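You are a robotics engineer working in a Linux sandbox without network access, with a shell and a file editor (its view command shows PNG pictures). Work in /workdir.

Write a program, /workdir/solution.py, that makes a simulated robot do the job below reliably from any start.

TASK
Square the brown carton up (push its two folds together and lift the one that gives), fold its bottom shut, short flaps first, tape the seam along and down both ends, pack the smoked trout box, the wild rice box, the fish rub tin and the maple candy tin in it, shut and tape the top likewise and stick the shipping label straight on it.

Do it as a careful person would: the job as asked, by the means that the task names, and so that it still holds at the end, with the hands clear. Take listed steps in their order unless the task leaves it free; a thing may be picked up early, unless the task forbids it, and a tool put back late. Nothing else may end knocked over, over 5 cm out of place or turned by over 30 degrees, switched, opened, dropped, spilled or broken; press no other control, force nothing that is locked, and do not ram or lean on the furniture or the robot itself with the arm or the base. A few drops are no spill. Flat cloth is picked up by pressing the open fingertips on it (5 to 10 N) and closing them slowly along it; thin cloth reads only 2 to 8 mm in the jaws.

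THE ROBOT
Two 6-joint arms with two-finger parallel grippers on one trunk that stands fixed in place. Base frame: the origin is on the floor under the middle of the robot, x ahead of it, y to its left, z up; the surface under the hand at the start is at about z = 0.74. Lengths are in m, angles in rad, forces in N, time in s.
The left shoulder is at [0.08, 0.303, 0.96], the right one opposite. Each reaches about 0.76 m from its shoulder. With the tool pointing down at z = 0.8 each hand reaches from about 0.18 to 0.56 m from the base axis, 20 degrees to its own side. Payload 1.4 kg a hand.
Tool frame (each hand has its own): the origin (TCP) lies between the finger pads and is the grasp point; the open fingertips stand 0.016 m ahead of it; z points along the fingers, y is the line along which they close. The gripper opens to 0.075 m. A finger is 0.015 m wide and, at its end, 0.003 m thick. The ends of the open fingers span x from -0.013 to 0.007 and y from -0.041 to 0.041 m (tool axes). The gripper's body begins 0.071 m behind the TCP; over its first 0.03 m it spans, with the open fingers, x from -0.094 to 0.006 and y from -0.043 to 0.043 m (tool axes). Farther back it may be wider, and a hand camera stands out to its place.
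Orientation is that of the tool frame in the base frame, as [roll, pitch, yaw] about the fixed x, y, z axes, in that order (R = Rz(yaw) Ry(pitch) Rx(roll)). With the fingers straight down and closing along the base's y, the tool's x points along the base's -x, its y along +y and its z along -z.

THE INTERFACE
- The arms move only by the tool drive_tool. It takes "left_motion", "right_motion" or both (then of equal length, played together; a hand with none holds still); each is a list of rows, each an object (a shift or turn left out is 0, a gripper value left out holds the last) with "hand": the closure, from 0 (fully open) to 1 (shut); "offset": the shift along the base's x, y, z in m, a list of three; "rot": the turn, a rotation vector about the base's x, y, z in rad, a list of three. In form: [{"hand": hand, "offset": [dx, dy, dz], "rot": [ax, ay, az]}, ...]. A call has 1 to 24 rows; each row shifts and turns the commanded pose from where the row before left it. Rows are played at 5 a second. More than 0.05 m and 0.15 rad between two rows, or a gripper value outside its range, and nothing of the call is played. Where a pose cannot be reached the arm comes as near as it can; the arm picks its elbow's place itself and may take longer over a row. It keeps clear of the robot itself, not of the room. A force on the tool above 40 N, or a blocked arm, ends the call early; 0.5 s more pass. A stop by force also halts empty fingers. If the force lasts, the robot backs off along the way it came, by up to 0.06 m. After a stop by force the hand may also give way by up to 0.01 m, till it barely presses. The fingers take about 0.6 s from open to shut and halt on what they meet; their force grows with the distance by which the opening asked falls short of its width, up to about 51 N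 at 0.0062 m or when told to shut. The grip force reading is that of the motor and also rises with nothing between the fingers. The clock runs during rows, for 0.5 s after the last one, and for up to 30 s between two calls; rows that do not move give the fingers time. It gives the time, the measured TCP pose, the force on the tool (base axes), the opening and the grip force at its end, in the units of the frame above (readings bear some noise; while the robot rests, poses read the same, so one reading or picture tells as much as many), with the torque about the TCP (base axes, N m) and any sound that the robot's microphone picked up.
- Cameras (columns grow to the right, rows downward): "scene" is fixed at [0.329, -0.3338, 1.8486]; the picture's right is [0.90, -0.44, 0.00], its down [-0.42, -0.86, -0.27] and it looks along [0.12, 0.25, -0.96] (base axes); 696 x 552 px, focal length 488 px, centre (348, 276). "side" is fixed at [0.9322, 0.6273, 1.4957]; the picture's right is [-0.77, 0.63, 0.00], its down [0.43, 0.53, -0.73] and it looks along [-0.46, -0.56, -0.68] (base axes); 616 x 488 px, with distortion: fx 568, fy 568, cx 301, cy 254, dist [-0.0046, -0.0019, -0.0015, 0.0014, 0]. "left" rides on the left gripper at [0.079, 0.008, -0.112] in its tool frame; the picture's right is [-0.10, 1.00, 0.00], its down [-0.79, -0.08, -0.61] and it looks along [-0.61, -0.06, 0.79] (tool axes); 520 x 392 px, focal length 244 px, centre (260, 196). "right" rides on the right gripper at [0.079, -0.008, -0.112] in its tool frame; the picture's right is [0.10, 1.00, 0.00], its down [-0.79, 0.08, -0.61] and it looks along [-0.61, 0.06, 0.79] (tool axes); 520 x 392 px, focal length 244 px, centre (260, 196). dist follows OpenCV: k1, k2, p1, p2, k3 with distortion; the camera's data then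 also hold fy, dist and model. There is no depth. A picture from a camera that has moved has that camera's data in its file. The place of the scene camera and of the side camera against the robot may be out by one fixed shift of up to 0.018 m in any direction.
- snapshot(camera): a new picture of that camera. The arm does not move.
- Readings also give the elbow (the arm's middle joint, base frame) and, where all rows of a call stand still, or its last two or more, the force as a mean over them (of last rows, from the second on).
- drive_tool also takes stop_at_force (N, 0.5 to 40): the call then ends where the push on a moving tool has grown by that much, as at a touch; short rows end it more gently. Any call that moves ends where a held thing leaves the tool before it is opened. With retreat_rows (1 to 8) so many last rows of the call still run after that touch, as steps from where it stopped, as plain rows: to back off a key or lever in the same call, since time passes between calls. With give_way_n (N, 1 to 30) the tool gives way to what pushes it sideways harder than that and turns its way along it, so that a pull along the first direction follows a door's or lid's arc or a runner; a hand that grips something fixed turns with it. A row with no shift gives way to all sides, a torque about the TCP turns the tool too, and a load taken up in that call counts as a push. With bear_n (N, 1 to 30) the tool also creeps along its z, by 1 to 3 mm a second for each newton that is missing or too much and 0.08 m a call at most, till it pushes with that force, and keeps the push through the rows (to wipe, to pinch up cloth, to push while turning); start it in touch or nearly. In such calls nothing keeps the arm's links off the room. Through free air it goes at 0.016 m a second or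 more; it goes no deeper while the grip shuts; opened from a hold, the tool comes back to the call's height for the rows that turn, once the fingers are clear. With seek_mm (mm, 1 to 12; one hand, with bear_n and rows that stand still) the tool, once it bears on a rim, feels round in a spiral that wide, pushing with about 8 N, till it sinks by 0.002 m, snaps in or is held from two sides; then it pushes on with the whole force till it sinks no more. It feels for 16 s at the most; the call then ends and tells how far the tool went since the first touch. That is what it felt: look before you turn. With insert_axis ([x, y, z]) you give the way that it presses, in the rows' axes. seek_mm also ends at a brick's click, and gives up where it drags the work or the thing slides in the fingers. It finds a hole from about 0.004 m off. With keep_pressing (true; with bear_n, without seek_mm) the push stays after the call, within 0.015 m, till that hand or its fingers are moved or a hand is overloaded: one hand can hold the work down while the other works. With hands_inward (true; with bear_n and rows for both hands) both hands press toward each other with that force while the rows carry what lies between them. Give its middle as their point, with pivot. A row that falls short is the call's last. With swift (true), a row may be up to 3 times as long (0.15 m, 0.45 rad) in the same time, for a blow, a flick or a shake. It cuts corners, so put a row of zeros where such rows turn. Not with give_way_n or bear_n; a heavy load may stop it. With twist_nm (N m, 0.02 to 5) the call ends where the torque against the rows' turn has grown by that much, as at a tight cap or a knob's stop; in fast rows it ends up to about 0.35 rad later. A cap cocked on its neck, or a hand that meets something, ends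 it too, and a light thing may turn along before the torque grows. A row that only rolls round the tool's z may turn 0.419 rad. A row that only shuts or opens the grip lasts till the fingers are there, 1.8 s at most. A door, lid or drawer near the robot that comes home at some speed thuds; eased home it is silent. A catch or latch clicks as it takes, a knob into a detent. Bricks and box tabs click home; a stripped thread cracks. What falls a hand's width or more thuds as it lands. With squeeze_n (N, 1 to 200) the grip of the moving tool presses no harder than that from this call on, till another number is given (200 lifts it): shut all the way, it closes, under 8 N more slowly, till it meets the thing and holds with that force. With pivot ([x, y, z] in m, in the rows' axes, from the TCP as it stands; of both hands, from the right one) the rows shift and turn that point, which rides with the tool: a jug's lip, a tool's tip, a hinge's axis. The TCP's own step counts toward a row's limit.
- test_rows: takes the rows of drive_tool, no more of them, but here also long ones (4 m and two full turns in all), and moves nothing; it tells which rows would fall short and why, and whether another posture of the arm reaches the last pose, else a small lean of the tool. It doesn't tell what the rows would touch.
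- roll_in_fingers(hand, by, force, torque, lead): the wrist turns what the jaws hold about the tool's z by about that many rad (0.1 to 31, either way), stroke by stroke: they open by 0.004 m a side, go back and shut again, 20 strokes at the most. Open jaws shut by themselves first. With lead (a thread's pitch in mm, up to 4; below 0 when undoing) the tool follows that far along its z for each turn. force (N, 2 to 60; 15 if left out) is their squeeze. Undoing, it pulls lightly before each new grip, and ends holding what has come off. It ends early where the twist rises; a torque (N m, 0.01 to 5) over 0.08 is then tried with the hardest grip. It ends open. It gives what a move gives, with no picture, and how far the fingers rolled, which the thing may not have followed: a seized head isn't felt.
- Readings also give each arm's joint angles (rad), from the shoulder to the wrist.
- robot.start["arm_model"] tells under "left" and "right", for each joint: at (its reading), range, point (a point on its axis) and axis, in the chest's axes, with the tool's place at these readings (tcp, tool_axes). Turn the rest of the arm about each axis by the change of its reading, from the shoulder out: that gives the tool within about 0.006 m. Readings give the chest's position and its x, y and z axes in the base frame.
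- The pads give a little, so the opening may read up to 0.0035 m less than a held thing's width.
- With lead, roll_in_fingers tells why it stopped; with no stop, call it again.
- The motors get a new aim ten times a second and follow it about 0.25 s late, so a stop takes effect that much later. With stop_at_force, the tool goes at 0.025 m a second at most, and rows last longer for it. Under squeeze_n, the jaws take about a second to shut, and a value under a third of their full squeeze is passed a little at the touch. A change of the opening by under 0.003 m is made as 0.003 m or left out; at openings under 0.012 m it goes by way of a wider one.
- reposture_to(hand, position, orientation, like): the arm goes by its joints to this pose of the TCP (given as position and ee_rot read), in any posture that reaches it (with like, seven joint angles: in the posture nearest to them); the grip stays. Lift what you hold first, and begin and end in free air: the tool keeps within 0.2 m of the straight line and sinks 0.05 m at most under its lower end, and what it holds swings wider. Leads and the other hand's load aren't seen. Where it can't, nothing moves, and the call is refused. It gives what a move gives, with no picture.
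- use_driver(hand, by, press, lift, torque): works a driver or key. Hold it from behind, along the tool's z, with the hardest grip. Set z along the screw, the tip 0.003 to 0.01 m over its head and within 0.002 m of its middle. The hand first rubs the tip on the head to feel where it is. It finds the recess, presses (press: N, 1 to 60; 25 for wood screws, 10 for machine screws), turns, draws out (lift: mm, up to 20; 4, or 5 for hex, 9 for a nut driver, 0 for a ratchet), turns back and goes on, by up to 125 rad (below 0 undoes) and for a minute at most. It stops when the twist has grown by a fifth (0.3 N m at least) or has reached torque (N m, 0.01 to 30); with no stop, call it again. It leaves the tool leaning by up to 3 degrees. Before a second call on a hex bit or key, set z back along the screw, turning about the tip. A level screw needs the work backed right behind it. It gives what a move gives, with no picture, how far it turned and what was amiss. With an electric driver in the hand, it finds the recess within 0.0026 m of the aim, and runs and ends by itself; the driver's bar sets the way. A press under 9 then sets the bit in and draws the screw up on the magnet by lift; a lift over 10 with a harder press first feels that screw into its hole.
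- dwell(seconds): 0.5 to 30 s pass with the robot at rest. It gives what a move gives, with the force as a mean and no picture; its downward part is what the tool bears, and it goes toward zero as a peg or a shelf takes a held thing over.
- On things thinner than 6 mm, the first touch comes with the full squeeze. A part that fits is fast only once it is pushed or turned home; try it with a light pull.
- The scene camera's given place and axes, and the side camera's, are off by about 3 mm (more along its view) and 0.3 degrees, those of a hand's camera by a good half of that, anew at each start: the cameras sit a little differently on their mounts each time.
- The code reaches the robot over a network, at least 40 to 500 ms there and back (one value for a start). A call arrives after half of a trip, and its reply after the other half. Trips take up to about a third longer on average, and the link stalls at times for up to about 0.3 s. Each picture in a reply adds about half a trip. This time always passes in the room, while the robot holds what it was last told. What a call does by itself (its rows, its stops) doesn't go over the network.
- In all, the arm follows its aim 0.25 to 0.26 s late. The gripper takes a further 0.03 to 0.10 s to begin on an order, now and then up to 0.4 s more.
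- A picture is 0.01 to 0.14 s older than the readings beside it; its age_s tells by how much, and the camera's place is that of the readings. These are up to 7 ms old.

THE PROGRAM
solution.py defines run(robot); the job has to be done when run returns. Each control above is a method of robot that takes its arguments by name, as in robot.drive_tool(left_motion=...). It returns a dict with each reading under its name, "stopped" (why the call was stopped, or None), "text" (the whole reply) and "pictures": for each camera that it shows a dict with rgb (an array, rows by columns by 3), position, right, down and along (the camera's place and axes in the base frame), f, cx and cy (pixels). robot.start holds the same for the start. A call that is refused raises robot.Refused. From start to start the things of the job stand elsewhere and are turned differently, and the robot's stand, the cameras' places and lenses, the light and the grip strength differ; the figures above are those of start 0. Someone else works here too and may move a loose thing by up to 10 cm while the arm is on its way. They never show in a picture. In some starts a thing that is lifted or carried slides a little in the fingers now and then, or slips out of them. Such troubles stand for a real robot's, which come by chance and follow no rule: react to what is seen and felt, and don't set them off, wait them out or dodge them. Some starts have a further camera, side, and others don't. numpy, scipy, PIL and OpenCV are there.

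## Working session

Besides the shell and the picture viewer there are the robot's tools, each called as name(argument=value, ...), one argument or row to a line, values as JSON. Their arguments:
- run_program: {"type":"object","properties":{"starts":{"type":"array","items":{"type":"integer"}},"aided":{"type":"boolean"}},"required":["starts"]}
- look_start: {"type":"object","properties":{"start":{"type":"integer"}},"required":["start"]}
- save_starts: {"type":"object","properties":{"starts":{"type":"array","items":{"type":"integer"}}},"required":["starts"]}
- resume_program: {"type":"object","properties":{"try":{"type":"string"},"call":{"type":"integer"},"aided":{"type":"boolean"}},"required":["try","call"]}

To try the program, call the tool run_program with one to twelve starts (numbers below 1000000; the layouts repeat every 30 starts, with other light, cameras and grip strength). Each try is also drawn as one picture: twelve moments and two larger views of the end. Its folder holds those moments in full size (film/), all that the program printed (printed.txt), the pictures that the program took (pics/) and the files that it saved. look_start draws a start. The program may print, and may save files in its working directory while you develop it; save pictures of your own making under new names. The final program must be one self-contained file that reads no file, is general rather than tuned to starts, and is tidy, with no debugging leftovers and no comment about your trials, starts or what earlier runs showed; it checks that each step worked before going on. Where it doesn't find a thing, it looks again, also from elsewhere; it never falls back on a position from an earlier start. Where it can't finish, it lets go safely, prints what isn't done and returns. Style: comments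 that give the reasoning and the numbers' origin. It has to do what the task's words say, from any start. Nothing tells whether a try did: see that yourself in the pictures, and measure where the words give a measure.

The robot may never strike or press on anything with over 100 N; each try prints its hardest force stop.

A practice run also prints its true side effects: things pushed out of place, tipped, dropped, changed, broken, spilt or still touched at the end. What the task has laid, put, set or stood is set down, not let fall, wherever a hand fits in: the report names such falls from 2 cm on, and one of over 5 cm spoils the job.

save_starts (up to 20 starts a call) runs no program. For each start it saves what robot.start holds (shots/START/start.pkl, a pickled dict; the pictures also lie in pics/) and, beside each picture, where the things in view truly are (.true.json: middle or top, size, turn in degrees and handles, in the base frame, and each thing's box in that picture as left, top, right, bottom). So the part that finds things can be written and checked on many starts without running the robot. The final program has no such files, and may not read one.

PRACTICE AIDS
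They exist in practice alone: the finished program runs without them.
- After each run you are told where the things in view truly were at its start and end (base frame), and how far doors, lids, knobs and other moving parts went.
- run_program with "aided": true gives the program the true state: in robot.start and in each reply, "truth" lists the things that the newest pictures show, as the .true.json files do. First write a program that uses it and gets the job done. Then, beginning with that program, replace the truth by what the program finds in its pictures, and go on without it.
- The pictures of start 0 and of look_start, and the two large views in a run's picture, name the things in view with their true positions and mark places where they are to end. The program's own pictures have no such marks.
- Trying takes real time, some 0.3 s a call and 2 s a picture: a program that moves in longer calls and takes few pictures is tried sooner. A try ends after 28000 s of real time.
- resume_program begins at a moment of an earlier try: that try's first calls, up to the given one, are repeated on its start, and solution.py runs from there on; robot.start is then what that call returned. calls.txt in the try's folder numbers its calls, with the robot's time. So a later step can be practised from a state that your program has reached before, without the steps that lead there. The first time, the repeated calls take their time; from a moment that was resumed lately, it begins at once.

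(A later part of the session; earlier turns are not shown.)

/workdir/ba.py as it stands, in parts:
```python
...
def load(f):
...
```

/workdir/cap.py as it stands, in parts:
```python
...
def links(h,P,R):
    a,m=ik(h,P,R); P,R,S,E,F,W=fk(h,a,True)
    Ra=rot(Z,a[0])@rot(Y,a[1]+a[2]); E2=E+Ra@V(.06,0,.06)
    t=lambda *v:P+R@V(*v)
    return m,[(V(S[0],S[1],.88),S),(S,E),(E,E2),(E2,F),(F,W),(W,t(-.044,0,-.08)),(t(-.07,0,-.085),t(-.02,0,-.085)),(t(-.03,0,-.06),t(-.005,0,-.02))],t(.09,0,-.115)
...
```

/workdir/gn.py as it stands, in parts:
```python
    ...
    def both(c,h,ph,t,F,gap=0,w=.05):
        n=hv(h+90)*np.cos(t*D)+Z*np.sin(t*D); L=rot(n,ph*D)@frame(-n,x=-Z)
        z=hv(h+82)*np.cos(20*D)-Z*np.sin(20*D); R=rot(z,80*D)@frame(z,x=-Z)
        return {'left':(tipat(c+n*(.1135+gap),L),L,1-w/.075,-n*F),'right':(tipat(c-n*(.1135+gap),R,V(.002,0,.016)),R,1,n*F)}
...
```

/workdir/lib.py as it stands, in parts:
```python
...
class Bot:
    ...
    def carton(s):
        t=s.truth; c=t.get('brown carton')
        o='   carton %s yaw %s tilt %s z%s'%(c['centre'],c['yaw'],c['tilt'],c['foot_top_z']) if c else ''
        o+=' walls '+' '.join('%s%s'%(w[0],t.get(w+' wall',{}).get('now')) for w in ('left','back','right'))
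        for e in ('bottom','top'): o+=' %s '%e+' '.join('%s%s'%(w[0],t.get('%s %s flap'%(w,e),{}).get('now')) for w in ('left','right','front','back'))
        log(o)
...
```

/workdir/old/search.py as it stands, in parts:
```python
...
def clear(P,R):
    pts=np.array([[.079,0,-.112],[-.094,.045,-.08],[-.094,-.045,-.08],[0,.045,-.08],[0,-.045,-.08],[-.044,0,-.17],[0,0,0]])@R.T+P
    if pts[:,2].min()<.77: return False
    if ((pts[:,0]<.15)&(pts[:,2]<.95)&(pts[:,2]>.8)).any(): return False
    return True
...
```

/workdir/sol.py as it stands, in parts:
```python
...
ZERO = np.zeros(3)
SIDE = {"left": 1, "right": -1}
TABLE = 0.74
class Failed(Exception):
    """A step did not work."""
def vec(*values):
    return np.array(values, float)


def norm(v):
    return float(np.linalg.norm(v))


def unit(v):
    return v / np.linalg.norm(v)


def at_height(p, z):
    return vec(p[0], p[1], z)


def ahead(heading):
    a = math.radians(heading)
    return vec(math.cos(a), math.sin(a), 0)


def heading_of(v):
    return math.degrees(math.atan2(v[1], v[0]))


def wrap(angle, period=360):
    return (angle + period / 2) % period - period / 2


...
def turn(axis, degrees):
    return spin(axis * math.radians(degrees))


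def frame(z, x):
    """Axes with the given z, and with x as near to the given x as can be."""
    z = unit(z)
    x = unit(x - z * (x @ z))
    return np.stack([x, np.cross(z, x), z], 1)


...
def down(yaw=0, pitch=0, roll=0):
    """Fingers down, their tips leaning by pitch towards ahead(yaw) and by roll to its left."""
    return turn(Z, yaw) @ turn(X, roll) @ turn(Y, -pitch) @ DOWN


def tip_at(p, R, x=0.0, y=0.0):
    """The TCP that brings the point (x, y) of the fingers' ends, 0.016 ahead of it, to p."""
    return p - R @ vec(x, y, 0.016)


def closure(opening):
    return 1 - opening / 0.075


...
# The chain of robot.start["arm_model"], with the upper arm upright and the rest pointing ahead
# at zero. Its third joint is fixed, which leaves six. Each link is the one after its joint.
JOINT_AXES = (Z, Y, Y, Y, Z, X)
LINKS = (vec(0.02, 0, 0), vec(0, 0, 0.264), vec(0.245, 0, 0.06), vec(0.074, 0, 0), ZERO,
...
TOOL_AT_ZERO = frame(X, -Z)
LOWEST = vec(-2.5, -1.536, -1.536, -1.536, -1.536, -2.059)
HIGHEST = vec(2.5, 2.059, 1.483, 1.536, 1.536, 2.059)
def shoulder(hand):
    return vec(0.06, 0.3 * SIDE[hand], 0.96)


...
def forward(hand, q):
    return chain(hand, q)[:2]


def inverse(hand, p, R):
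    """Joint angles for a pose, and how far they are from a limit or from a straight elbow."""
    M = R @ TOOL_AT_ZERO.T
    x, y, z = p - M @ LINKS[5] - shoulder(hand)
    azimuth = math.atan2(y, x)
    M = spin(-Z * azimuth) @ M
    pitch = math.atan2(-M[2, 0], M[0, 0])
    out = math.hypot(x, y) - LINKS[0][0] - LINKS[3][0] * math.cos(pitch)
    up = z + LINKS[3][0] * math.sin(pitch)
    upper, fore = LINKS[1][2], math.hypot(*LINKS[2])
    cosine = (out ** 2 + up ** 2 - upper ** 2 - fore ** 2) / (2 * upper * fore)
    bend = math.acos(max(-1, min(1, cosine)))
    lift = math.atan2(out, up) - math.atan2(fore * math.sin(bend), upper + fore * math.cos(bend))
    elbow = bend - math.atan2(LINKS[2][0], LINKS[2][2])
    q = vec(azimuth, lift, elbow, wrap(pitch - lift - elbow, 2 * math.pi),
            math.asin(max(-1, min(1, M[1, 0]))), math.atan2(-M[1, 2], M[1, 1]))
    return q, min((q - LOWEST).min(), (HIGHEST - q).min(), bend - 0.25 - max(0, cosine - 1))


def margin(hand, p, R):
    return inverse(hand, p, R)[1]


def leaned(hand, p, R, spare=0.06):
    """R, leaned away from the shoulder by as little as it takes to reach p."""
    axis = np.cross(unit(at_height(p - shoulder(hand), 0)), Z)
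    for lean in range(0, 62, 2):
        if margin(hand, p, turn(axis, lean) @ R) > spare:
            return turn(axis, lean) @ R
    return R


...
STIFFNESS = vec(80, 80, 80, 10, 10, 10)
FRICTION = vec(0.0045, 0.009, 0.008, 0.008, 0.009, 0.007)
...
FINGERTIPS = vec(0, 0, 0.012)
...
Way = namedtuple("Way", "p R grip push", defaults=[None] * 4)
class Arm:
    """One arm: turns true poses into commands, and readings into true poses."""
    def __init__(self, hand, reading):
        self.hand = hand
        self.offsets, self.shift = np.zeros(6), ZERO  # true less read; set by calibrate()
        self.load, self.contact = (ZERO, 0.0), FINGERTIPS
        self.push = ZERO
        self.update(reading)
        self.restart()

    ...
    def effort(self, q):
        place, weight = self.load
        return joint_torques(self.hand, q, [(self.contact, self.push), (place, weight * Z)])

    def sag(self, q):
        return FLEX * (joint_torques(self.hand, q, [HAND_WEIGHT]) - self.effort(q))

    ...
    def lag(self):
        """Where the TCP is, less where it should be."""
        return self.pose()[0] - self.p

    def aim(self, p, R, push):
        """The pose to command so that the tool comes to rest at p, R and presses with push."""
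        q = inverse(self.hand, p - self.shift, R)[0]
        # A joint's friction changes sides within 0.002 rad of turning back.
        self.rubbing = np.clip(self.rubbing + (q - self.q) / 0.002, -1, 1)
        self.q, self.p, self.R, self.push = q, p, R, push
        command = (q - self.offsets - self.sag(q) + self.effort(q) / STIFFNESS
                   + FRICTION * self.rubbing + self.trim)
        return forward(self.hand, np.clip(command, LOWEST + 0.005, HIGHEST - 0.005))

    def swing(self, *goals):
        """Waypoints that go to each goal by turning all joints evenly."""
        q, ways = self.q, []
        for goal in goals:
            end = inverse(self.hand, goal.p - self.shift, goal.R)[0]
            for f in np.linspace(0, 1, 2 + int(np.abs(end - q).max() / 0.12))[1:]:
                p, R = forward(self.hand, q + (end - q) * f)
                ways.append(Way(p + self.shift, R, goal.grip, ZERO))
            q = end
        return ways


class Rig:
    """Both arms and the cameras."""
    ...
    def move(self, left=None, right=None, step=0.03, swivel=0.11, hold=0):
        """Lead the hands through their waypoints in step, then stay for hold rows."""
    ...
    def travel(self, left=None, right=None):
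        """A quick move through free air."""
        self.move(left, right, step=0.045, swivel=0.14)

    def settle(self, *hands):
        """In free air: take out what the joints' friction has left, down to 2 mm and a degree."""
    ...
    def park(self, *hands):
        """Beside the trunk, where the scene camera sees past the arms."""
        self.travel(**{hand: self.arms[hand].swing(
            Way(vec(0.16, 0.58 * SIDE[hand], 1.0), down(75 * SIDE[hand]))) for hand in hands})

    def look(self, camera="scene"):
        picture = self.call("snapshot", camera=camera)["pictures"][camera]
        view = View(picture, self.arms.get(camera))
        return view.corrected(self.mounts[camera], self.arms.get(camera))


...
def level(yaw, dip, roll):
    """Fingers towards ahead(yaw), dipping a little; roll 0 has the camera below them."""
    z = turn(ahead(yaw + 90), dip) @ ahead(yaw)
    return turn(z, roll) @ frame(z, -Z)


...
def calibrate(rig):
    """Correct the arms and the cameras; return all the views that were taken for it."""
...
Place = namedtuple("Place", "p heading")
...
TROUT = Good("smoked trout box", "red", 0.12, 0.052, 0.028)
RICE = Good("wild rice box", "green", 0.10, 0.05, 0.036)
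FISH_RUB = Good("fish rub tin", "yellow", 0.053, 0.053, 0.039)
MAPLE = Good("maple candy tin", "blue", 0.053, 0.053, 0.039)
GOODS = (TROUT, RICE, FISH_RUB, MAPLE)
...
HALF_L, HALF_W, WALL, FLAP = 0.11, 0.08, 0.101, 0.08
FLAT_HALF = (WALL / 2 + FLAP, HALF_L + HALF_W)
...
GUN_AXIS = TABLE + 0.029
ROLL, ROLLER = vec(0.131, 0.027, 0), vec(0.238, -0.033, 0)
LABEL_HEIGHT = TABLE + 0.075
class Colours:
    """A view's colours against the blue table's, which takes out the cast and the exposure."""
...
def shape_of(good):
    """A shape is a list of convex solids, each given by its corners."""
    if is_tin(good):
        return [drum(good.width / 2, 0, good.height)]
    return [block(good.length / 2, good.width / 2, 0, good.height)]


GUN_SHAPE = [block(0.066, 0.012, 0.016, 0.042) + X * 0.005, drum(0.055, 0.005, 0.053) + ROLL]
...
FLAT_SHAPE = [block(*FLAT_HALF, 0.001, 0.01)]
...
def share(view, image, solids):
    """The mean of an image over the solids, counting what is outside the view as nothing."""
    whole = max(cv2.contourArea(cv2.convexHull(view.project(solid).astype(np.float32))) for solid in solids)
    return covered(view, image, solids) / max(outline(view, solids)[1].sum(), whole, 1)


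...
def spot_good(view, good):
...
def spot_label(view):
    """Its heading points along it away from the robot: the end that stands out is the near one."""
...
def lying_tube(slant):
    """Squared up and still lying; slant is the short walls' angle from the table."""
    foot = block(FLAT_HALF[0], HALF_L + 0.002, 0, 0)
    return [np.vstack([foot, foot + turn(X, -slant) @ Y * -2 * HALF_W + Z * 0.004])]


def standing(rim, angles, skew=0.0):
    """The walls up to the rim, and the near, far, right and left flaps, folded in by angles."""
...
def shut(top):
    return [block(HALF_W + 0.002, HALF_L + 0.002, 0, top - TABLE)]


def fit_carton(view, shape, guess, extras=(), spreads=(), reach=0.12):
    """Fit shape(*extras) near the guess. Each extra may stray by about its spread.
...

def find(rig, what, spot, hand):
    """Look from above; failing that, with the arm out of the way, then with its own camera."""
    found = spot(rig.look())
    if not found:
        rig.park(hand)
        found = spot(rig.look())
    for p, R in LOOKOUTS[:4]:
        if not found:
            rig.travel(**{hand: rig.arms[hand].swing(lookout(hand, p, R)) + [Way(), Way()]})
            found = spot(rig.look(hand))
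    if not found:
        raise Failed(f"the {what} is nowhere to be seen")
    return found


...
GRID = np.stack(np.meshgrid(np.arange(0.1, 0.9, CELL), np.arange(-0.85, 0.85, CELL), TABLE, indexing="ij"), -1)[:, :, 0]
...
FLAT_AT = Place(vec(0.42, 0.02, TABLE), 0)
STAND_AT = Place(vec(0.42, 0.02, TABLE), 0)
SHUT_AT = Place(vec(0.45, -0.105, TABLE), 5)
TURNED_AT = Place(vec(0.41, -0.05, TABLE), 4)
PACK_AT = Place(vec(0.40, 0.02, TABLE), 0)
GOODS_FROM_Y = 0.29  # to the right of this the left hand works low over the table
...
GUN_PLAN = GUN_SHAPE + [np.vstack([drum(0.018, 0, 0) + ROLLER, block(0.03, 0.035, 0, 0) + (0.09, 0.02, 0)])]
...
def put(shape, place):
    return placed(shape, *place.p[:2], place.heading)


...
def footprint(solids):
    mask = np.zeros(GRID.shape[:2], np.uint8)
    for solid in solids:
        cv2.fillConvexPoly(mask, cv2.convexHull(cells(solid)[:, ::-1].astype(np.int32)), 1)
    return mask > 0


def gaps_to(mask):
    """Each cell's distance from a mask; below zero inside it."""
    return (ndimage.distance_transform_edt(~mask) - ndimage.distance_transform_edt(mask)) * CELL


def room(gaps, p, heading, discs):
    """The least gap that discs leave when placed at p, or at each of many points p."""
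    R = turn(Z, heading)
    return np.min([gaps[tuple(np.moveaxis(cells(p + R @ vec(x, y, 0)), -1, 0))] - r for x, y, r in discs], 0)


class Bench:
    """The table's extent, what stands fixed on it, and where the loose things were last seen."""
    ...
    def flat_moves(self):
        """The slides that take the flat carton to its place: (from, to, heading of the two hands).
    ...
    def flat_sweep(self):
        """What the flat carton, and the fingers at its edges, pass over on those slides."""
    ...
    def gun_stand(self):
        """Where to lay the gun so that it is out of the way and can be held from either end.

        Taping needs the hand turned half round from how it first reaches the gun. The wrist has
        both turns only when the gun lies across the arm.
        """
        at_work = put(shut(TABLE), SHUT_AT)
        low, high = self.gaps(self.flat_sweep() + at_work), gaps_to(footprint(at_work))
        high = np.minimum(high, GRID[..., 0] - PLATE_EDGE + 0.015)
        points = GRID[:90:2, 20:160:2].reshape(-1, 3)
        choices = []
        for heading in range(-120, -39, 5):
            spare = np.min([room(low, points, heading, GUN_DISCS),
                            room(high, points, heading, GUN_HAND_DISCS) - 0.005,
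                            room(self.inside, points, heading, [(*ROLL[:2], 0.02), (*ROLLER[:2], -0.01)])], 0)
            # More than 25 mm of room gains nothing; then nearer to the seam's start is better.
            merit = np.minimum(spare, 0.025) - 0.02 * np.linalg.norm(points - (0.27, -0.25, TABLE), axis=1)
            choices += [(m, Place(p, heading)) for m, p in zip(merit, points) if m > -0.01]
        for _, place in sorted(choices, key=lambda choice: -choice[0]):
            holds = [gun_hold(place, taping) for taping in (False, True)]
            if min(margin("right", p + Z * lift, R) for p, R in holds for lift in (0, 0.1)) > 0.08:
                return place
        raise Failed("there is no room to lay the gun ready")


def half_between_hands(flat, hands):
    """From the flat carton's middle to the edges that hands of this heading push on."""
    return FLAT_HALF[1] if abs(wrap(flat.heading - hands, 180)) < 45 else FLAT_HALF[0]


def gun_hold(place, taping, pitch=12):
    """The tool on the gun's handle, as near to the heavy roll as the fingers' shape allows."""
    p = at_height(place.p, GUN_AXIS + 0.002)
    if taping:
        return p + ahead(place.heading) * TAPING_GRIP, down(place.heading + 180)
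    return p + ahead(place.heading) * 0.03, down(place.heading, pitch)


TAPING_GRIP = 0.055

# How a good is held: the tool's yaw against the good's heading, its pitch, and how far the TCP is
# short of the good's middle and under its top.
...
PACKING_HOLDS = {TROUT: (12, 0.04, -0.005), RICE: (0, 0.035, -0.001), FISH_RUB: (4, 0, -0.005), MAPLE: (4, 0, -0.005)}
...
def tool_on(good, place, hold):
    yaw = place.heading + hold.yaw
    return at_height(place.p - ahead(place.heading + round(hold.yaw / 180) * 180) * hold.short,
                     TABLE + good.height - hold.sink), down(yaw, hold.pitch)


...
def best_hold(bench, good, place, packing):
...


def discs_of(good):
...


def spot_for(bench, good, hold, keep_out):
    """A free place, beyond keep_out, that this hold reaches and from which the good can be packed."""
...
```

View /workdir/v/m.png

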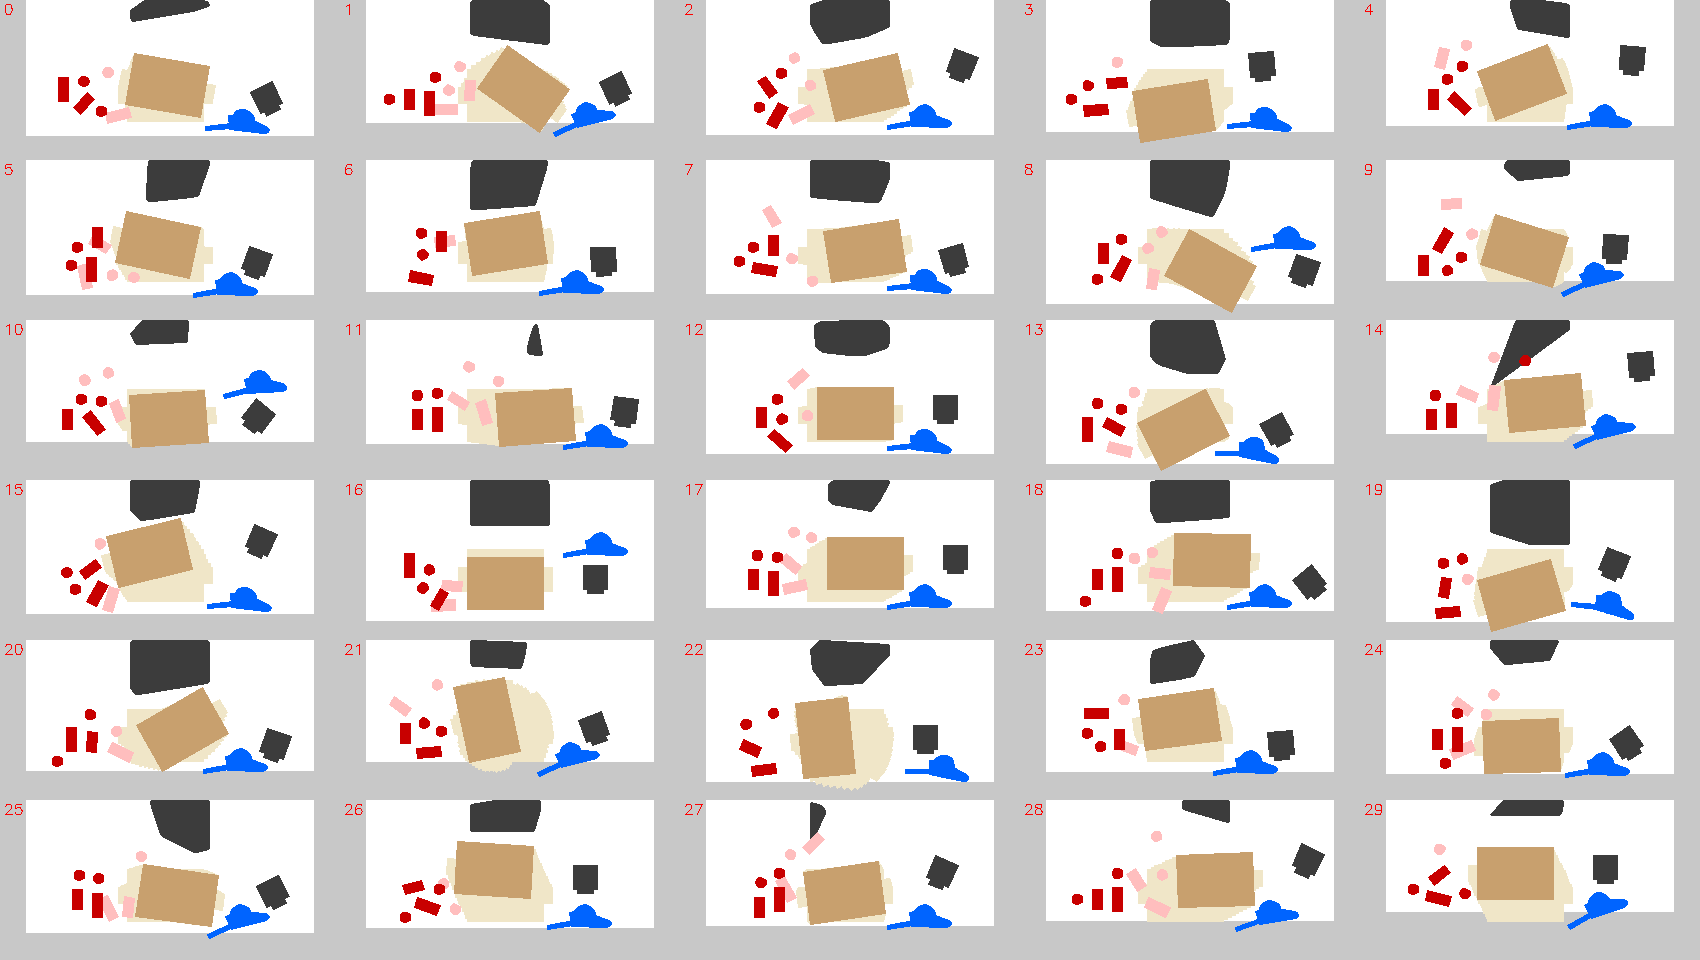

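```bash
cd /workdir; python3 - <<'E'
p='parts/50_room.py'; s=open(p).read()
s=s.replace("[(*ROLL[:2], 0.02), (*ROLLER[:2], -0.01)]","[(*GUN_MASS[:2], 0.02), (*ROLLER[:2], -0.01)]")
s=s.replace("STAND_AT = Place(vec(0.42, 0.02, TABLE), 0)","STAND_AT = Place(vec(0.43, 0.02, TABLE), 0)")
s=s.replace("TAPING_GRIP = 0.055\n","TAPING_GRIP = 0.055\nGUN_MASS, GUN_WEIGHT = vec(0.115, 0.005, 0), 4.2  # from how far the arm sags under it\n")
open(p,'w').write(s)
p='parts/10_geometry.py'; s=open(p).read()
s=s.replace("LOWEST = vec(-2.5, -1.536, -1.536,","LOWEST = vec(-2.5, -1.536, -1.15,")
s=s.replace("bend - 0.25 - max(0, cosine - 1))","1 if cosine < 1 else 0.8 - cosine)")
s=s.replace("# at zero. Its third joint is fixed, which leaves six. Each link is the one after its joint.","# at zero. Its third joint is fixed, which leaves six. Each link is the one after its joint.\n# The elbow's limit is drawn in to 0.18 rad short of straight.")
s=s.replace('and how far they are from a limit or from a straight elbow.','and how far they are from their limits; below zero, out of reach.')
s=s.replace("def leaned(hand, p, R, spare=0.06):","def leaned(hand, p, R, spare=0.12):")
s=s.replace("""        if margin(hand, p, turn(axis, lean) @ R) > spare:
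            return turn(axis, lean) @ R
    return R
""","""        if margin(hand, p, turn(axis, lean) @ R) > spare:
            return turn(axis, lean) @ R
    return max((turn(axis, lean) @ R for lean in range(0, 62, 2)), key=lambda Q: margin(hand, p, Q))
""")
open(p,'w').write(s)
p='parts/45_carton_vision.py'; s=open(p).read()
s=s[:s.index("def find(rig")]+'''def lookout_over(hand, p):
    """A pose, above all that stands on the table, from which the hand's camera sees p."""
    out = at_height(p - shoulder(hand), 0)
    reach = np.clip(norm(out) - 0.08, 0.2, 0.36)
    pitch = math.degrees(math.atan2(norm(out) - reach, 1.0 - TABLE))
    return Way(at_height(shoulder(hand) + unit(out) * reach, 1.0), down(heading_of(out), pitch), 0)


def find(rig, what, spot, hand, near=(), view=None):
    """Look from above; failing that, with the hand's camera, where it was and over its side."""
    found = spot(view or rig.look())
    others = [vec(x, y * SIDE[hand], TABLE) for x, y in ((0.45, 0.45), (0.3, 0.35), (0.6, 0.3), (0.35, 0.6))]
    for p in [*near, *others]:
        if not found:
            rig.travel(**{hand: rig.arms[hand].swing(lookout_over(hand, p)) + [Way(), Way()]})
            found = spot(rig.look(hand))
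    if not found:
        raise Failed(f"the {what} is nowhere to be seen")
    return found


def still_there(view, shape, place):
    """Whatever hides part of a thing, bare table shows in its outline only if it was moved."""
    return share(view, Colours(view).table, put(shape, place)) < 0.1


'''
open(p,'w').write(s)
p='parts/20_motion.py'; s=open(p).read()
s=s.replace('''    def aim(self, p, R, push):''','''    def carry(self, mass_at, weight):
        """Bear a weight that hangs at this point from here on."""
        self.load = (self.R.T @ (mass_at - self.p), weight)

    def aim(self, p, R, push):''')
s=s.replace('''        command = (q - self.offsets - self.sag(q) + self.effort(q) / STIFFNESS
                   + FRICTION * self.rubbing + self.trim)
        return forward(self.hand, np.clip(command, LOWEST + 0.005, HIGHEST - 0.005))
''','''        rest = q - self.offsets - self.sag(q)
        lead = self.effort(q) / STIFFNESS + FRICTION * self.rubbing + self.trim
        # The robot takes an arm that stays 0.1 m behind its command for blocked.
        lead *= 0.085 / max(0.085, norm(forward(self.hand, rest + lead)[0] - forward(self.hand, rest)[0]))
        return forward(self.hand, np.clip(rest + lead, LOWEST + 0.005, HIGHEST - 0.005))
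''')
s=s.replace('''        self.travel(**{hand: self.arms[hand].swing(
            Way(vec(0.16, 0.58 * SIDE[hand], 1.0), down(75 * SIDE[hand]))) for hand in hands})
''','''        goals = {hand: Way(vec(0.16, 0.58 * SIDE[hand], 1.0), down(75 * SIDE[hand])) for hand in hands}
        ways = {hand: self.arms[hand].swing(goal) for hand, goal in goals.items()
                if norm(self.arms[hand].p - goal.p) > 0.02}
        if ways:
            self.travel(**ways)
''')
s=s.replace('''    def swing(self, *goals):''','''    def raised(self, p, R, grip=None):
        """A waypoint in free air, where the tool may lean if it has to."""
        return Way(p, leaned(self.hand, p, R), grip, ZERO)

    def rise(self, z):
        return self.raised(at_height(self.p, max(z, self.p[2])), self.R)

    def swing(self, *goals):''')
open(p,'w').write(s)
E
cat > parts/60_clear.py <<'E'
# ---------------------------------------------------------------- making room

def survey(rig):
    """Calibrate, and find the things of the job and the free parts of the table."""
    views = calibrate(rig)
    view = rig.look()
    flat = find(rig, "carton", spot_flat, "left", [FLAT_AT.p], view)
    gun = find(rig, "tape gun", spot_gun, "right", view=view)
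    goods = {good: find(rig, good.name, lambda v: spot_good(v, good), "left", view=view) for good in GOODS}
    return Bench(views, flat, gun, goods)


def take_gun(rig, bench, taping, goal=None):
    """Grip the gun and lift it. With a goal, in a way that can also lay it there."""
    arm = rig.right
    for _ in range(4):
        rig.park("right")
        bench.gun = find(rig, "tape gun", spot_gun, "right", [bench.gun.p])
        pitch = max(range(12, 41, 4), key=lambda pitch: min(
            0.15, *(margin("right", *gun_hold(at, taping, pitch)) for at in (bench.gun, goal or bench.gun))))
        p, R = gun_hold(bench.gun, taping, pitch)
        rig.travel(right=arm.swing(arm.raised(p + Z * 0.17, R, closure(0.055))) + [arm.raised(p + Z * 0.07, R)])
        rig.settle("right")
        if still_there(rig.look("right"), GUN_SHAPE, bench.gun):
            rig.move(right=Way(p, R), step=0.015)
            rig.settle("right")
            rig.move(right=Way(grip=1))
            if has_gun(rig):
                arm.carry(at_height(bench.gun.p, GUN_AXIS) + turn(Z, bench.gun.heading) @ GUN_MASS, GUN_WEIGHT)
                arm.origin = (p, R)
                rig.move(right=[arm.raised(p + Z * 0.04, R), arm.raised(p + Z * 0.14, R)], step=0.02)
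                if has_gun(rig):
                    return pitch
            let_go(rig, "right", 0.055)
        rig.move(right=arm.rise(0.95))
    raise Failed("the tape gun could not be taken")


def has_gun(rig):
    return 0.017 < rig.right.opening < 0.028  # its handle is 0.024 wide, and the pads give


def let_go(rig, hand, opening):
    """Take the weight off the arm first, or it would spring up as the fingers open."""
    arm = rig.arms[hand]
    arm.load, arm.contact, arm.origin = (ZERO, 0.0), FINGERTIPS, None
    rig.move(**{hand: Way(push=ZERO)})
    rig.move(**{hand: Way(grip=closure(opening))})


def set_down(rig, hand, p, R, opening, over=0.14):
    """Bring what the hand holds over the pose p, R, lower it there, let go and withdraw."""
    arm = rig.arms[hand]
    rig.move(**{hand: [arm.raised(p + Z * over, R), arm.raised(p + Z * 0.03, R)]})
    rig.settle(hand)
    rig.move(**{hand: Way(p - Z * 0.002, R)}, step=0.012)
    let_go(rig, hand, opening)
    rig.move(**{hand: [arm.raised(p + Z * 0.05, R), arm.raised(p + Z * 0.17, R)]})


def move_gun(rig, bench, goal):
    for _ in range(3):
        pitch = take_gun(rig, bench, False, goal)
        set_down(rig, "right", *gun_hold(goal, False, pitch), 0.055)
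        rig.park("right")
        bench.gun = find(rig, "tape gun", spot_gun, "right", [goal.p])
        if norm(bench.gun.p - goal.p) < 0.02 and abs(wrap(bench.gun.heading - goal.heading)) < 8:
            return
    raise Failed("the tape gun could not be laid in its place")


def lay_gun_ready(rig, bench):
    bench.stand = bench.gun_stand()
    move_gun(rig, bench, bench.stand)


def look_at_goods(rig, bench):
    rig.park("left")
    view = rig.look()
    for good, last in bench.goods.items():
        bench.goods[good] = find(rig, good.name, lambda v: spot_good(v, good), "left", [last.p], view)


def take_good(rig, bench, good, hold):
    """Grip the good where it was last seen and lift it; say whether that worked."""
    arm, place = rig.left, bench.goods[good]
    p, R = tool_on(good, place, hold)
    over = p - R[:, 2] * 0.05 + Z * 0.03
    rig.travel(left=arm.swing(arm.raised(at_height(over, 0.95), R, 0)) + [arm.raised(over, R)])
    rig.settle("left")
    if still_there(rig.look("left"), shape_of(good), place):
        rig.move(left=[arm.raised(p - R[:, 2] * 0.02 + Z * 0.015, R), Way(p, R)], step=0.015)
        rig.settle("left")
        rig.move(left=Way(grip=1))
        if has_good(rig, good):
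            arm.carry(place.p, 1.0)  # each weighs about 4 oz
            arm.origin = (p, R)
            rig.move(left=[arm.raised(over, R), arm.raised(at_height(over, 0.88), R)], step=0.02)
            if has_good(rig, good):
                return True
        let_go(rig, "left", 0.075)
    rig.move(left=arm.rise(0.95))
    return False


def has_good(rig, good):
    return -0.006 < rig.left.opening - good.width < 0.003


def set_goods_aside(rig, bench, keep_out):
    """Move each good that is in the way, or that cannot be packed from where it lies."""
    for _ in range(14):
        look_at_goods(rig, bench)
        awkward = [good for good, place in bench.goods.items()
                   if room(keep_out, place.p, place.heading, discs_of(good)) < -0.005
                   or not best_hold(bench, good, place, True)]
        if not awkward:
            return
        # The nearest first: a steep hand reaching past them would touch them with its camera.
        awkward.sort(key=lambda good: norm(bench.goods[good].p - shoulder("left")))
        holds = [(good, best_hold(bench, good, bench.goods[good], False)) for good in awkward]
        good, hold = next((pair for pair in holds if pair[1]), holds[0])
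        if not hold:
            raise Failed(f"the {good.name} is out of reach")
        goal = spot_for(bench, good, hold, keep_out)
        if take_good(rig, bench, good, hold):
            set_down(rig, "left", *tool_on(good, goal, hold._replace(yaw=0)), 0.075, over=0.1)
            bench.goods[good] = goal
    raise Failed("the goods could not be set aside")


def clear_table(rig, bench):
    set_goods_aside(rig, bench, np.minimum(gaps_to(footprint(bench.flat_sweep())) - 0.01, GRID[..., 1] - GOODS_FROM_Y))


def at_edges(middle, heading, half, up=0.0, push=0.0):
    """Both hands' shut fingertips on the table at opposite edges, leaning in at their ends."""
    ways = {}
    for hand, side in SIDE.items():
        out = ahead(heading + 90) * side
        p = middle + out * half + Z * up
        R = turn(Z, heading) @ down(10 * side, 8, -25 * side)
        R = leaned(hand, tip_at(p, R), R, 0.2)
        ways[hand] = Way(tip_at(p, R, 0.002), R, 1, -out * push - Z * (1 if up == 0 else 0))
    return ways


def together(*steps):
    return {hand: [ways[hand] for ways in steps] for hand in SIDE}


def slide_flat(rig, start, end, hands):
    """Clamp the flat carton between the fingertips, too lightly to open it, and slide it."""
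    half, change = half_between_hands(start, hands) + 0.003, wrap(end.heading - start.heading)
    above = at_edges(start.p, hands, half + 0.015, 0.15)
    rig.travel(**{hand: rig.arms[hand].swing(above[hand]) for hand in SIDE})
    rig.move(**at_edges(start.p, hands, half + 0.015, 0.02))
    rig.settle(*SIDE)
    if still_there(rig.look(), FLAT_SHAPE, start):
        rig.move(**together(at_edges(start.p, hands, half + 0.015), at_edges(start.p, hands, half, push=4)), step=0.01)
        rig.move(**together(*(at_edges(start.p + (end.p - start.p) * f, hands + change * f, half, push=4)
                              for f in np.linspace(0, 1, 7)[1:])), step=0.012, swivel=0.06)
        rig.move(**together(at_edges(end.p, hands + change, half), at_edges(end.p, hands + change, half + 0.012, 0.01)), step=0.01)
    rig.travel(**{hand: arm.rise(0.92) for hand, arm in rig.arms.items()})


def place_flat(rig, bench):
    for _ in range(7):
        rig.park(*SIDE)
        bench.flat = find(rig, "carton", spot_flat, "left", [bench.flat.p])
        if norm(bench.flat.p - FLAT_AT.p) < 0.02 and abs(bench.flat.heading) < 5:
            return
        slide_flat(rig, *bench.flat_moves()[0])
    raise Failed("the flat carton could not be slid into place")


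E
cat > parts/70_erect.py <<'E'
# ---------------------------------------------------------------- squaring up

class Box:
    """Points across a carton (away from the robot), along it (to the left) and above a height."""

    def __init__(self, place, height):
        self.origin, self.heading = at_height(place.p, height), place.heading
        self.across, self.along = ahead(place.heading), ahead(place.heading + 90)

    def at(self, across=0.0, along=0.0, up=0.0):
        return self.origin + self.across * across + self.along * along + Z * up


def open_folds(rig, flat, opening):
    """Push the folds together and swing the right one up and over; say whether the carton opened.

    Flat, the walls are at dead centre, and only a push at the height of the right fold's crease
    has leverage. So that hand has one fingertip on the table and the other, a little open, at the
    crease. The short wall under that fold turns about the end of the long wall that stays down.
    """
    box, H = Box(flat, TABLE), turn(Z, flat.heading)
    left_R, right_R, bear = H @ down(10, 8, -32), H @ down(-10, 8, 25), -2 * Z
    crease = (opening + 0.006) * math.sin(math.radians(25))

    def stop(back=0.0, up=0.0, push=0.0):
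        return Way(tip_at(box.at(0, FLAT_HALF[1] + 0.003 + back, up), left_R, 0.002), left_R, 1,
                   ZERO if up else bear - box.along * push)

    def lifter(angle, radius, push=0.0, lift=0.0, up=0.0):
        p = box.at(0, HALF_W - HALF_L, crease + up) - turn(box.across, -angle) @ box.along * radius
        return Way(tip_at(p, right_R, 0.002, opening / 2 + 0.003), right_R, closure(opening), box.along * push + Z * lift)

    rig.travel(left=rig.left.swing(stop(0.014, 0.14)), right=rig.right.swing(lifter(0, 0.175, up=0.14)))
    rig.move(left=stop(0.014, 0.02), right=lifter(0, 0.175, up=0.02))
    rig.settle(*SIDE)
    opened = False
    if still_there(rig.look(), FLAT_SHAPE, flat):
        rig.move(left=[stop(0.014), stop(), stop(push=6)],
                 right=[lifter(0, 0.175, 0, -2), lifter(0, 0.161, 0, -2), lifter(0, 0.161, 6, -2)], step=0.008)
        for angle, push in ((6, 8), (7, 13), (7, 20), (15, 9), (35, 7), (50, 6)):
            rig.move(left=stop(push=push), right=lifter(angle, 0.161 if angle < 40 else 0.158, push, 0.6 + 0.06 * push), step=0.01)
        # Tilted as one plate it would hold the hands apart; slipped off, they would close in.
        span = rig.left.lag() - rig.right.lag()
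        opened = abs(span @ box.along) < 0.018
        if not opened:
            rig.move(left=[stop(push=3), stop()], right=[lifter(10, 0.165, 2), lifter(0, 0.175, up=0.005)], step=0.015)
    if opened:
        for angle, radius, push in ((60, 0.155, 5), (80, 0.15, 3.5), (100, 0.148, 3)):
            rig.move(left=stop(push=push), right=lifter(angle, radius, push, 0.5), step=0.012)
        rig.move(right=lifter(106, 0.15, 3, -3), step=0.01)
    rig.move(left=[stop(0.012), stop(0.05, 0.06), stop(0.14, 0.18)])
    if opened:
        # A crease keeps 0.6 of the angle it is held at, so go on to the walls' limit of 135.
        rig.move(right=[lifter(angle, 0.155, 2.5, -4) for angle in (120, 133)], step=0.012, hold=8)
        rig.move(right=[lifter(120, 0.158, 1.5, -2), lifter(105, 0.16, 1, -1), lifter(90, 0.16), lifter(75, 0.162),
                        lifter(60, 0.2), lifter(60, 0.24)], step=0.015)
    rig.move(right=rig.right.rise(0.97))
    return opened


def see_lying(rig, guess):
    place, (slant,), match = fit_carton(rig.look(), lying_tube, guess, (80,), (12,))
    if match < 0.7 or slant < 60:
        raise Failed("the carton did not stay open")
    return place, slant


def square_up(rig, bench):
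    for opening in (0.015, 0.010, 0.020, 0.015, 0.012):
        place_flat(rig, bench)
        if open_folds(rig, bench.flat, opening):
            bench.carton = Place(bench.flat.p + ahead(bench.flat.heading + 90) * HALF_W, bench.flat.heading)
            return
    raise Failed("the carton did not open")


def stand_up(rig, bench):
    """Pinch the upper flap at the near end and lift that end, while the far end slides in under it."""
    arm = rig.right

    def hand(foot, heading, tilt, bend, back=0.0):
        """foot is the middle of the lower far edge; the flap is bent up from the table by bend."""
        H = turn(Z, heading)
        hinge = turn(Y, tilt) @ vec(-WALL - FLAP, -0.03, 2 * HALF_W + 0.002)
        R = H @ turn(Y, bend) @ frame(ahead(45), ahead(-45) * -1)
        return Way(foot + H @ (hinge - turn(Y, bend) @ X * 0.055) - R[:, 2] * back, R)

    for _ in range(3):
        rig.park(*SIDE)
        tube, slant = see_lying(rig, bench.carton)
        start = tube.p + ahead(tube.heading) * FLAT_HALF[0]
        ready = hand(start, tube.heading, 0, 28, 0.06)
        rig.travel(right=arm.swing(Way(ready.p + vec(0, -0.03, 0.09), ready.R, 0)) + [ready])
        rig.settle("right")
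        if still_there(rig.look(), lying_tube(slant), tube):
            rig.move(right=hand(start, tube.heading, 0, 28), step=0.015)
            rig.move(right=Way(grip=1))
            if has_card(arm):
                break
            rig.move(right=[Way(grip=0), ready])
        rig.move(right=arm.rise(1.02))
    else:
        raise Failed("the carton's flap could not be pinched")
    end = STAND_AT.p - X * HALF_W + Y * 0.015
    # Share of the foot's way, tilt, bend and lift. The lift at 68 lets the foot come all the way.
    for f, tilt, bend, up in ((0.1, 12, 40, 0), (0.25, 25, 52, 0), (0.45, 40, 66, 0), (0.7, 55, 78, 0.002),
                              (1, 68, 85, 0.008), (1, 68, 85, 0), (1, 76, 85, -0.001), (1, 84, 86, -0.001), (1, 90, 87, -0.001)):
        rig.move(right=hand(start + (end - start) * f + Z * up, tube.heading * (1 - f), tilt, bend), step=0.02, swivel=0.08)
    rig.move(right=Way(grip=0.5))
    rig.move(right=hand(end, 0, 90, 87, 0.08))
    rig.travel(right=Way(arm.p + vec(0, -0.08, 0.03)))
    bench.carton = STAND_AT


def has_card(arm):
    return 0.0012 < arm.opening < 0.007


E
cat > parts/75_flaps.py <<'E'
# ---------------------------------------------------------------- folding the flaps

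# Heights of the long flaps' hinges: bottom up on its top flaps, and upright on its taped bottom.
RIM_UPSIDE_DOWN = TABLE + FLAP + WALL + 0.0005
RIM_UPRIGHT = TABLE + WALL + 0.0015
CARD = 0.003


class Flap:
    """A flap and the hand that works it. Angles count from upright, inwards."""

    def __init__(self, box, name, hand, pitch, shift=0.0):
        self.box, self.short = box, name in SIDE
        self.inward = ahead(box.heading + {"left": -90, "right": 90, "near": 0, "far": 180}[name])
        self.axis = np.cross(Z, self.inward)
        if self.short:  # these hinge one thickness lower, to lie under the long ones
            self.hinge, self.R = box.at(up=-CARD) - self.inward * HALF_L, down(box.heading, pitch)
        else:
            self.hinge = box.at(along=shift) - self.inward * HALF_W
            self.R = down(box.heading - 90 * SIDE[hand], pitch)

    def pinch(self, grip, up=0.0, angle=0.0):
        Q = turn(self.axis, angle)
        return Way(self.hinge + Q @ Z * 0.063 + Z * up, Q @ self.R, grip, ZERO)

    def push(self, angle, lean, radius, force=0.0, up=0.0, opening=0.055):
        """The outer finger's pad on the flap. The other finger must be far enough off to let it turn."""
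        Q, R = turn(self.axis, angle), turn(self.axis, -lean) @ self.R
        normal = Q @ self.inward
        p = tip_at(self.hinge + Q @ Z * radius - normal * CARD + Z * up, R, y=-np.sign(R[:, 1] @ self.inward) * opening / 2)
        if not self.short:
            normal = turn(self.axis, min(angle + 5, 90)) @ self.inward
        return Way(p, R, closure(opening), normal * force)

    def astride(self, up, opening, outside, press=0.0):
        """Astride the wall, the outer pad that far outside the hinge."""
        R = down(self.box.heading, 10)
        p = self.hinge + self.inward * (opening / 2 - outside) + Z * up - self.box.across * 0.018
        return Way(tip_at(p, R), R, closure(opening), -Z * press)


def see_open(rig, guess, rim):
    """The standing carton with its four flaps up."""
    place, _, match = fit_carton(rig.look(), lambda *e: standing(rim, e[:4], e[4]), guess, (0,) * 5, (8, 8, 8, 8, 6))
    if match < 0.6:
        raise Failed("the carton does not stand open")
    return place


def carry_by_flaps(rig, bench, rim, goal):
    """Pinch both short flaps and draw the carton to the goal. That squares its walls, too."""
    def pinches(place, grip, up=0.0):
        box = Box(place, rim)
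        return {"left": Flap(box, "left", "left", 30).pinch(grip, up), "right": Flap(box, "right", "right", 20).pinch(grip, up)}

    for _ in range(3):
        rig.park(*SIDE)
        place = see_open(rig, bench.carton, rim)
        above = pinches(place, 0.2, 0.09)
        rig.travel(**{hand: arm.swing(arm.raised(*above[hand][:3])) for hand, arm in rig.arms.items()})
        rig.move(**pinches(place, 0.2, 0.045))
        rig.settle(*SIDE)
        if still_there(rig.look(), standing(rim, (0,) * 4), place):
            rig.move(**pinches(place, 0.2), step=0.02)
            rig.move(**pinches(place, 1))
            if all(map(has_card, rig.arms.values())):
                rig.move(**pinches(goal, 1, 0.003), step=0.015, swivel=0.05)
                rig.move(**pinches(goal, 1))
                rig.settle(*SIDE)
                bench.carton = goal
                return
            rig.move(**pinches(place, 0.2))
        rig.move(**{hand: arm.rise(rim + 0.15) for hand, arm in rig.arms.items()})
    raise Failed("the short flaps could not be pinched")


# Angle, the hand's lean, the pad's distance from the hinge, and the force that the crease needs.
SHORT_FOLD = ((0, 5, 0.062, 0), (15, 10, 0.062, 1.5), (30, 14, 0.062, 2.5), (45, 18, 0.062, 3), (60, 20, 0.062, 3),
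              (75, 20, 0.062, 3), (90, 20, 0.06, 3), (105, 18, 0.058, 3.5), (120, 12, 0.056, 4))


def fold_short_flaps(rig, box):
    """From the pinch of both. Ends with the left hand holding its flap down, astride the near one.

    A long flap jams on a short one that stands up at all, and a flap springs back to 0.6 of the
    angle it was held at. There is one hand to hold a short flap down, so the other flap is folded
    to 155 degrees, by squeezing it against its wall, and then stays under the rim.
    """
    left, right = Flap(box, "left", "left", 30), Flap(box, "right", "right", 20)

    def back_off(flap, up):
        return [flap.push(100, 15, 0.056), flap.push(80, 15, 0.056), flap.push(70, 10, 0.058, up=up)]

    rig.move(left=left.pinch(1, angle=-6), right=right.push(*SHORT_FOLD[0]))
    rig.move(right=[right.push(*row) for row in SHORT_FOLD], step=0.012, hold=8)
    rig.move(right=back_off(right, 0.03) + [right.astride(0.045, 0.075, 0.014)], step=0.02)
    rig.settle("right")
    rig.move(right=right.astride(-0.0415, 0.075, 0.014, 3), step=0.015)
    rig.move(right=[right.astride(-0.0415, opening, outside, 2) for opening, outside
                    in ((0.06, 0.011), (0.045, 0.008), (0.033, 0.005), (0.0235, 0.003))], step=0.005)

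    R = down(box.heading - 90, 55)

    def hold(up, outside, press=0.0, back=0.0):
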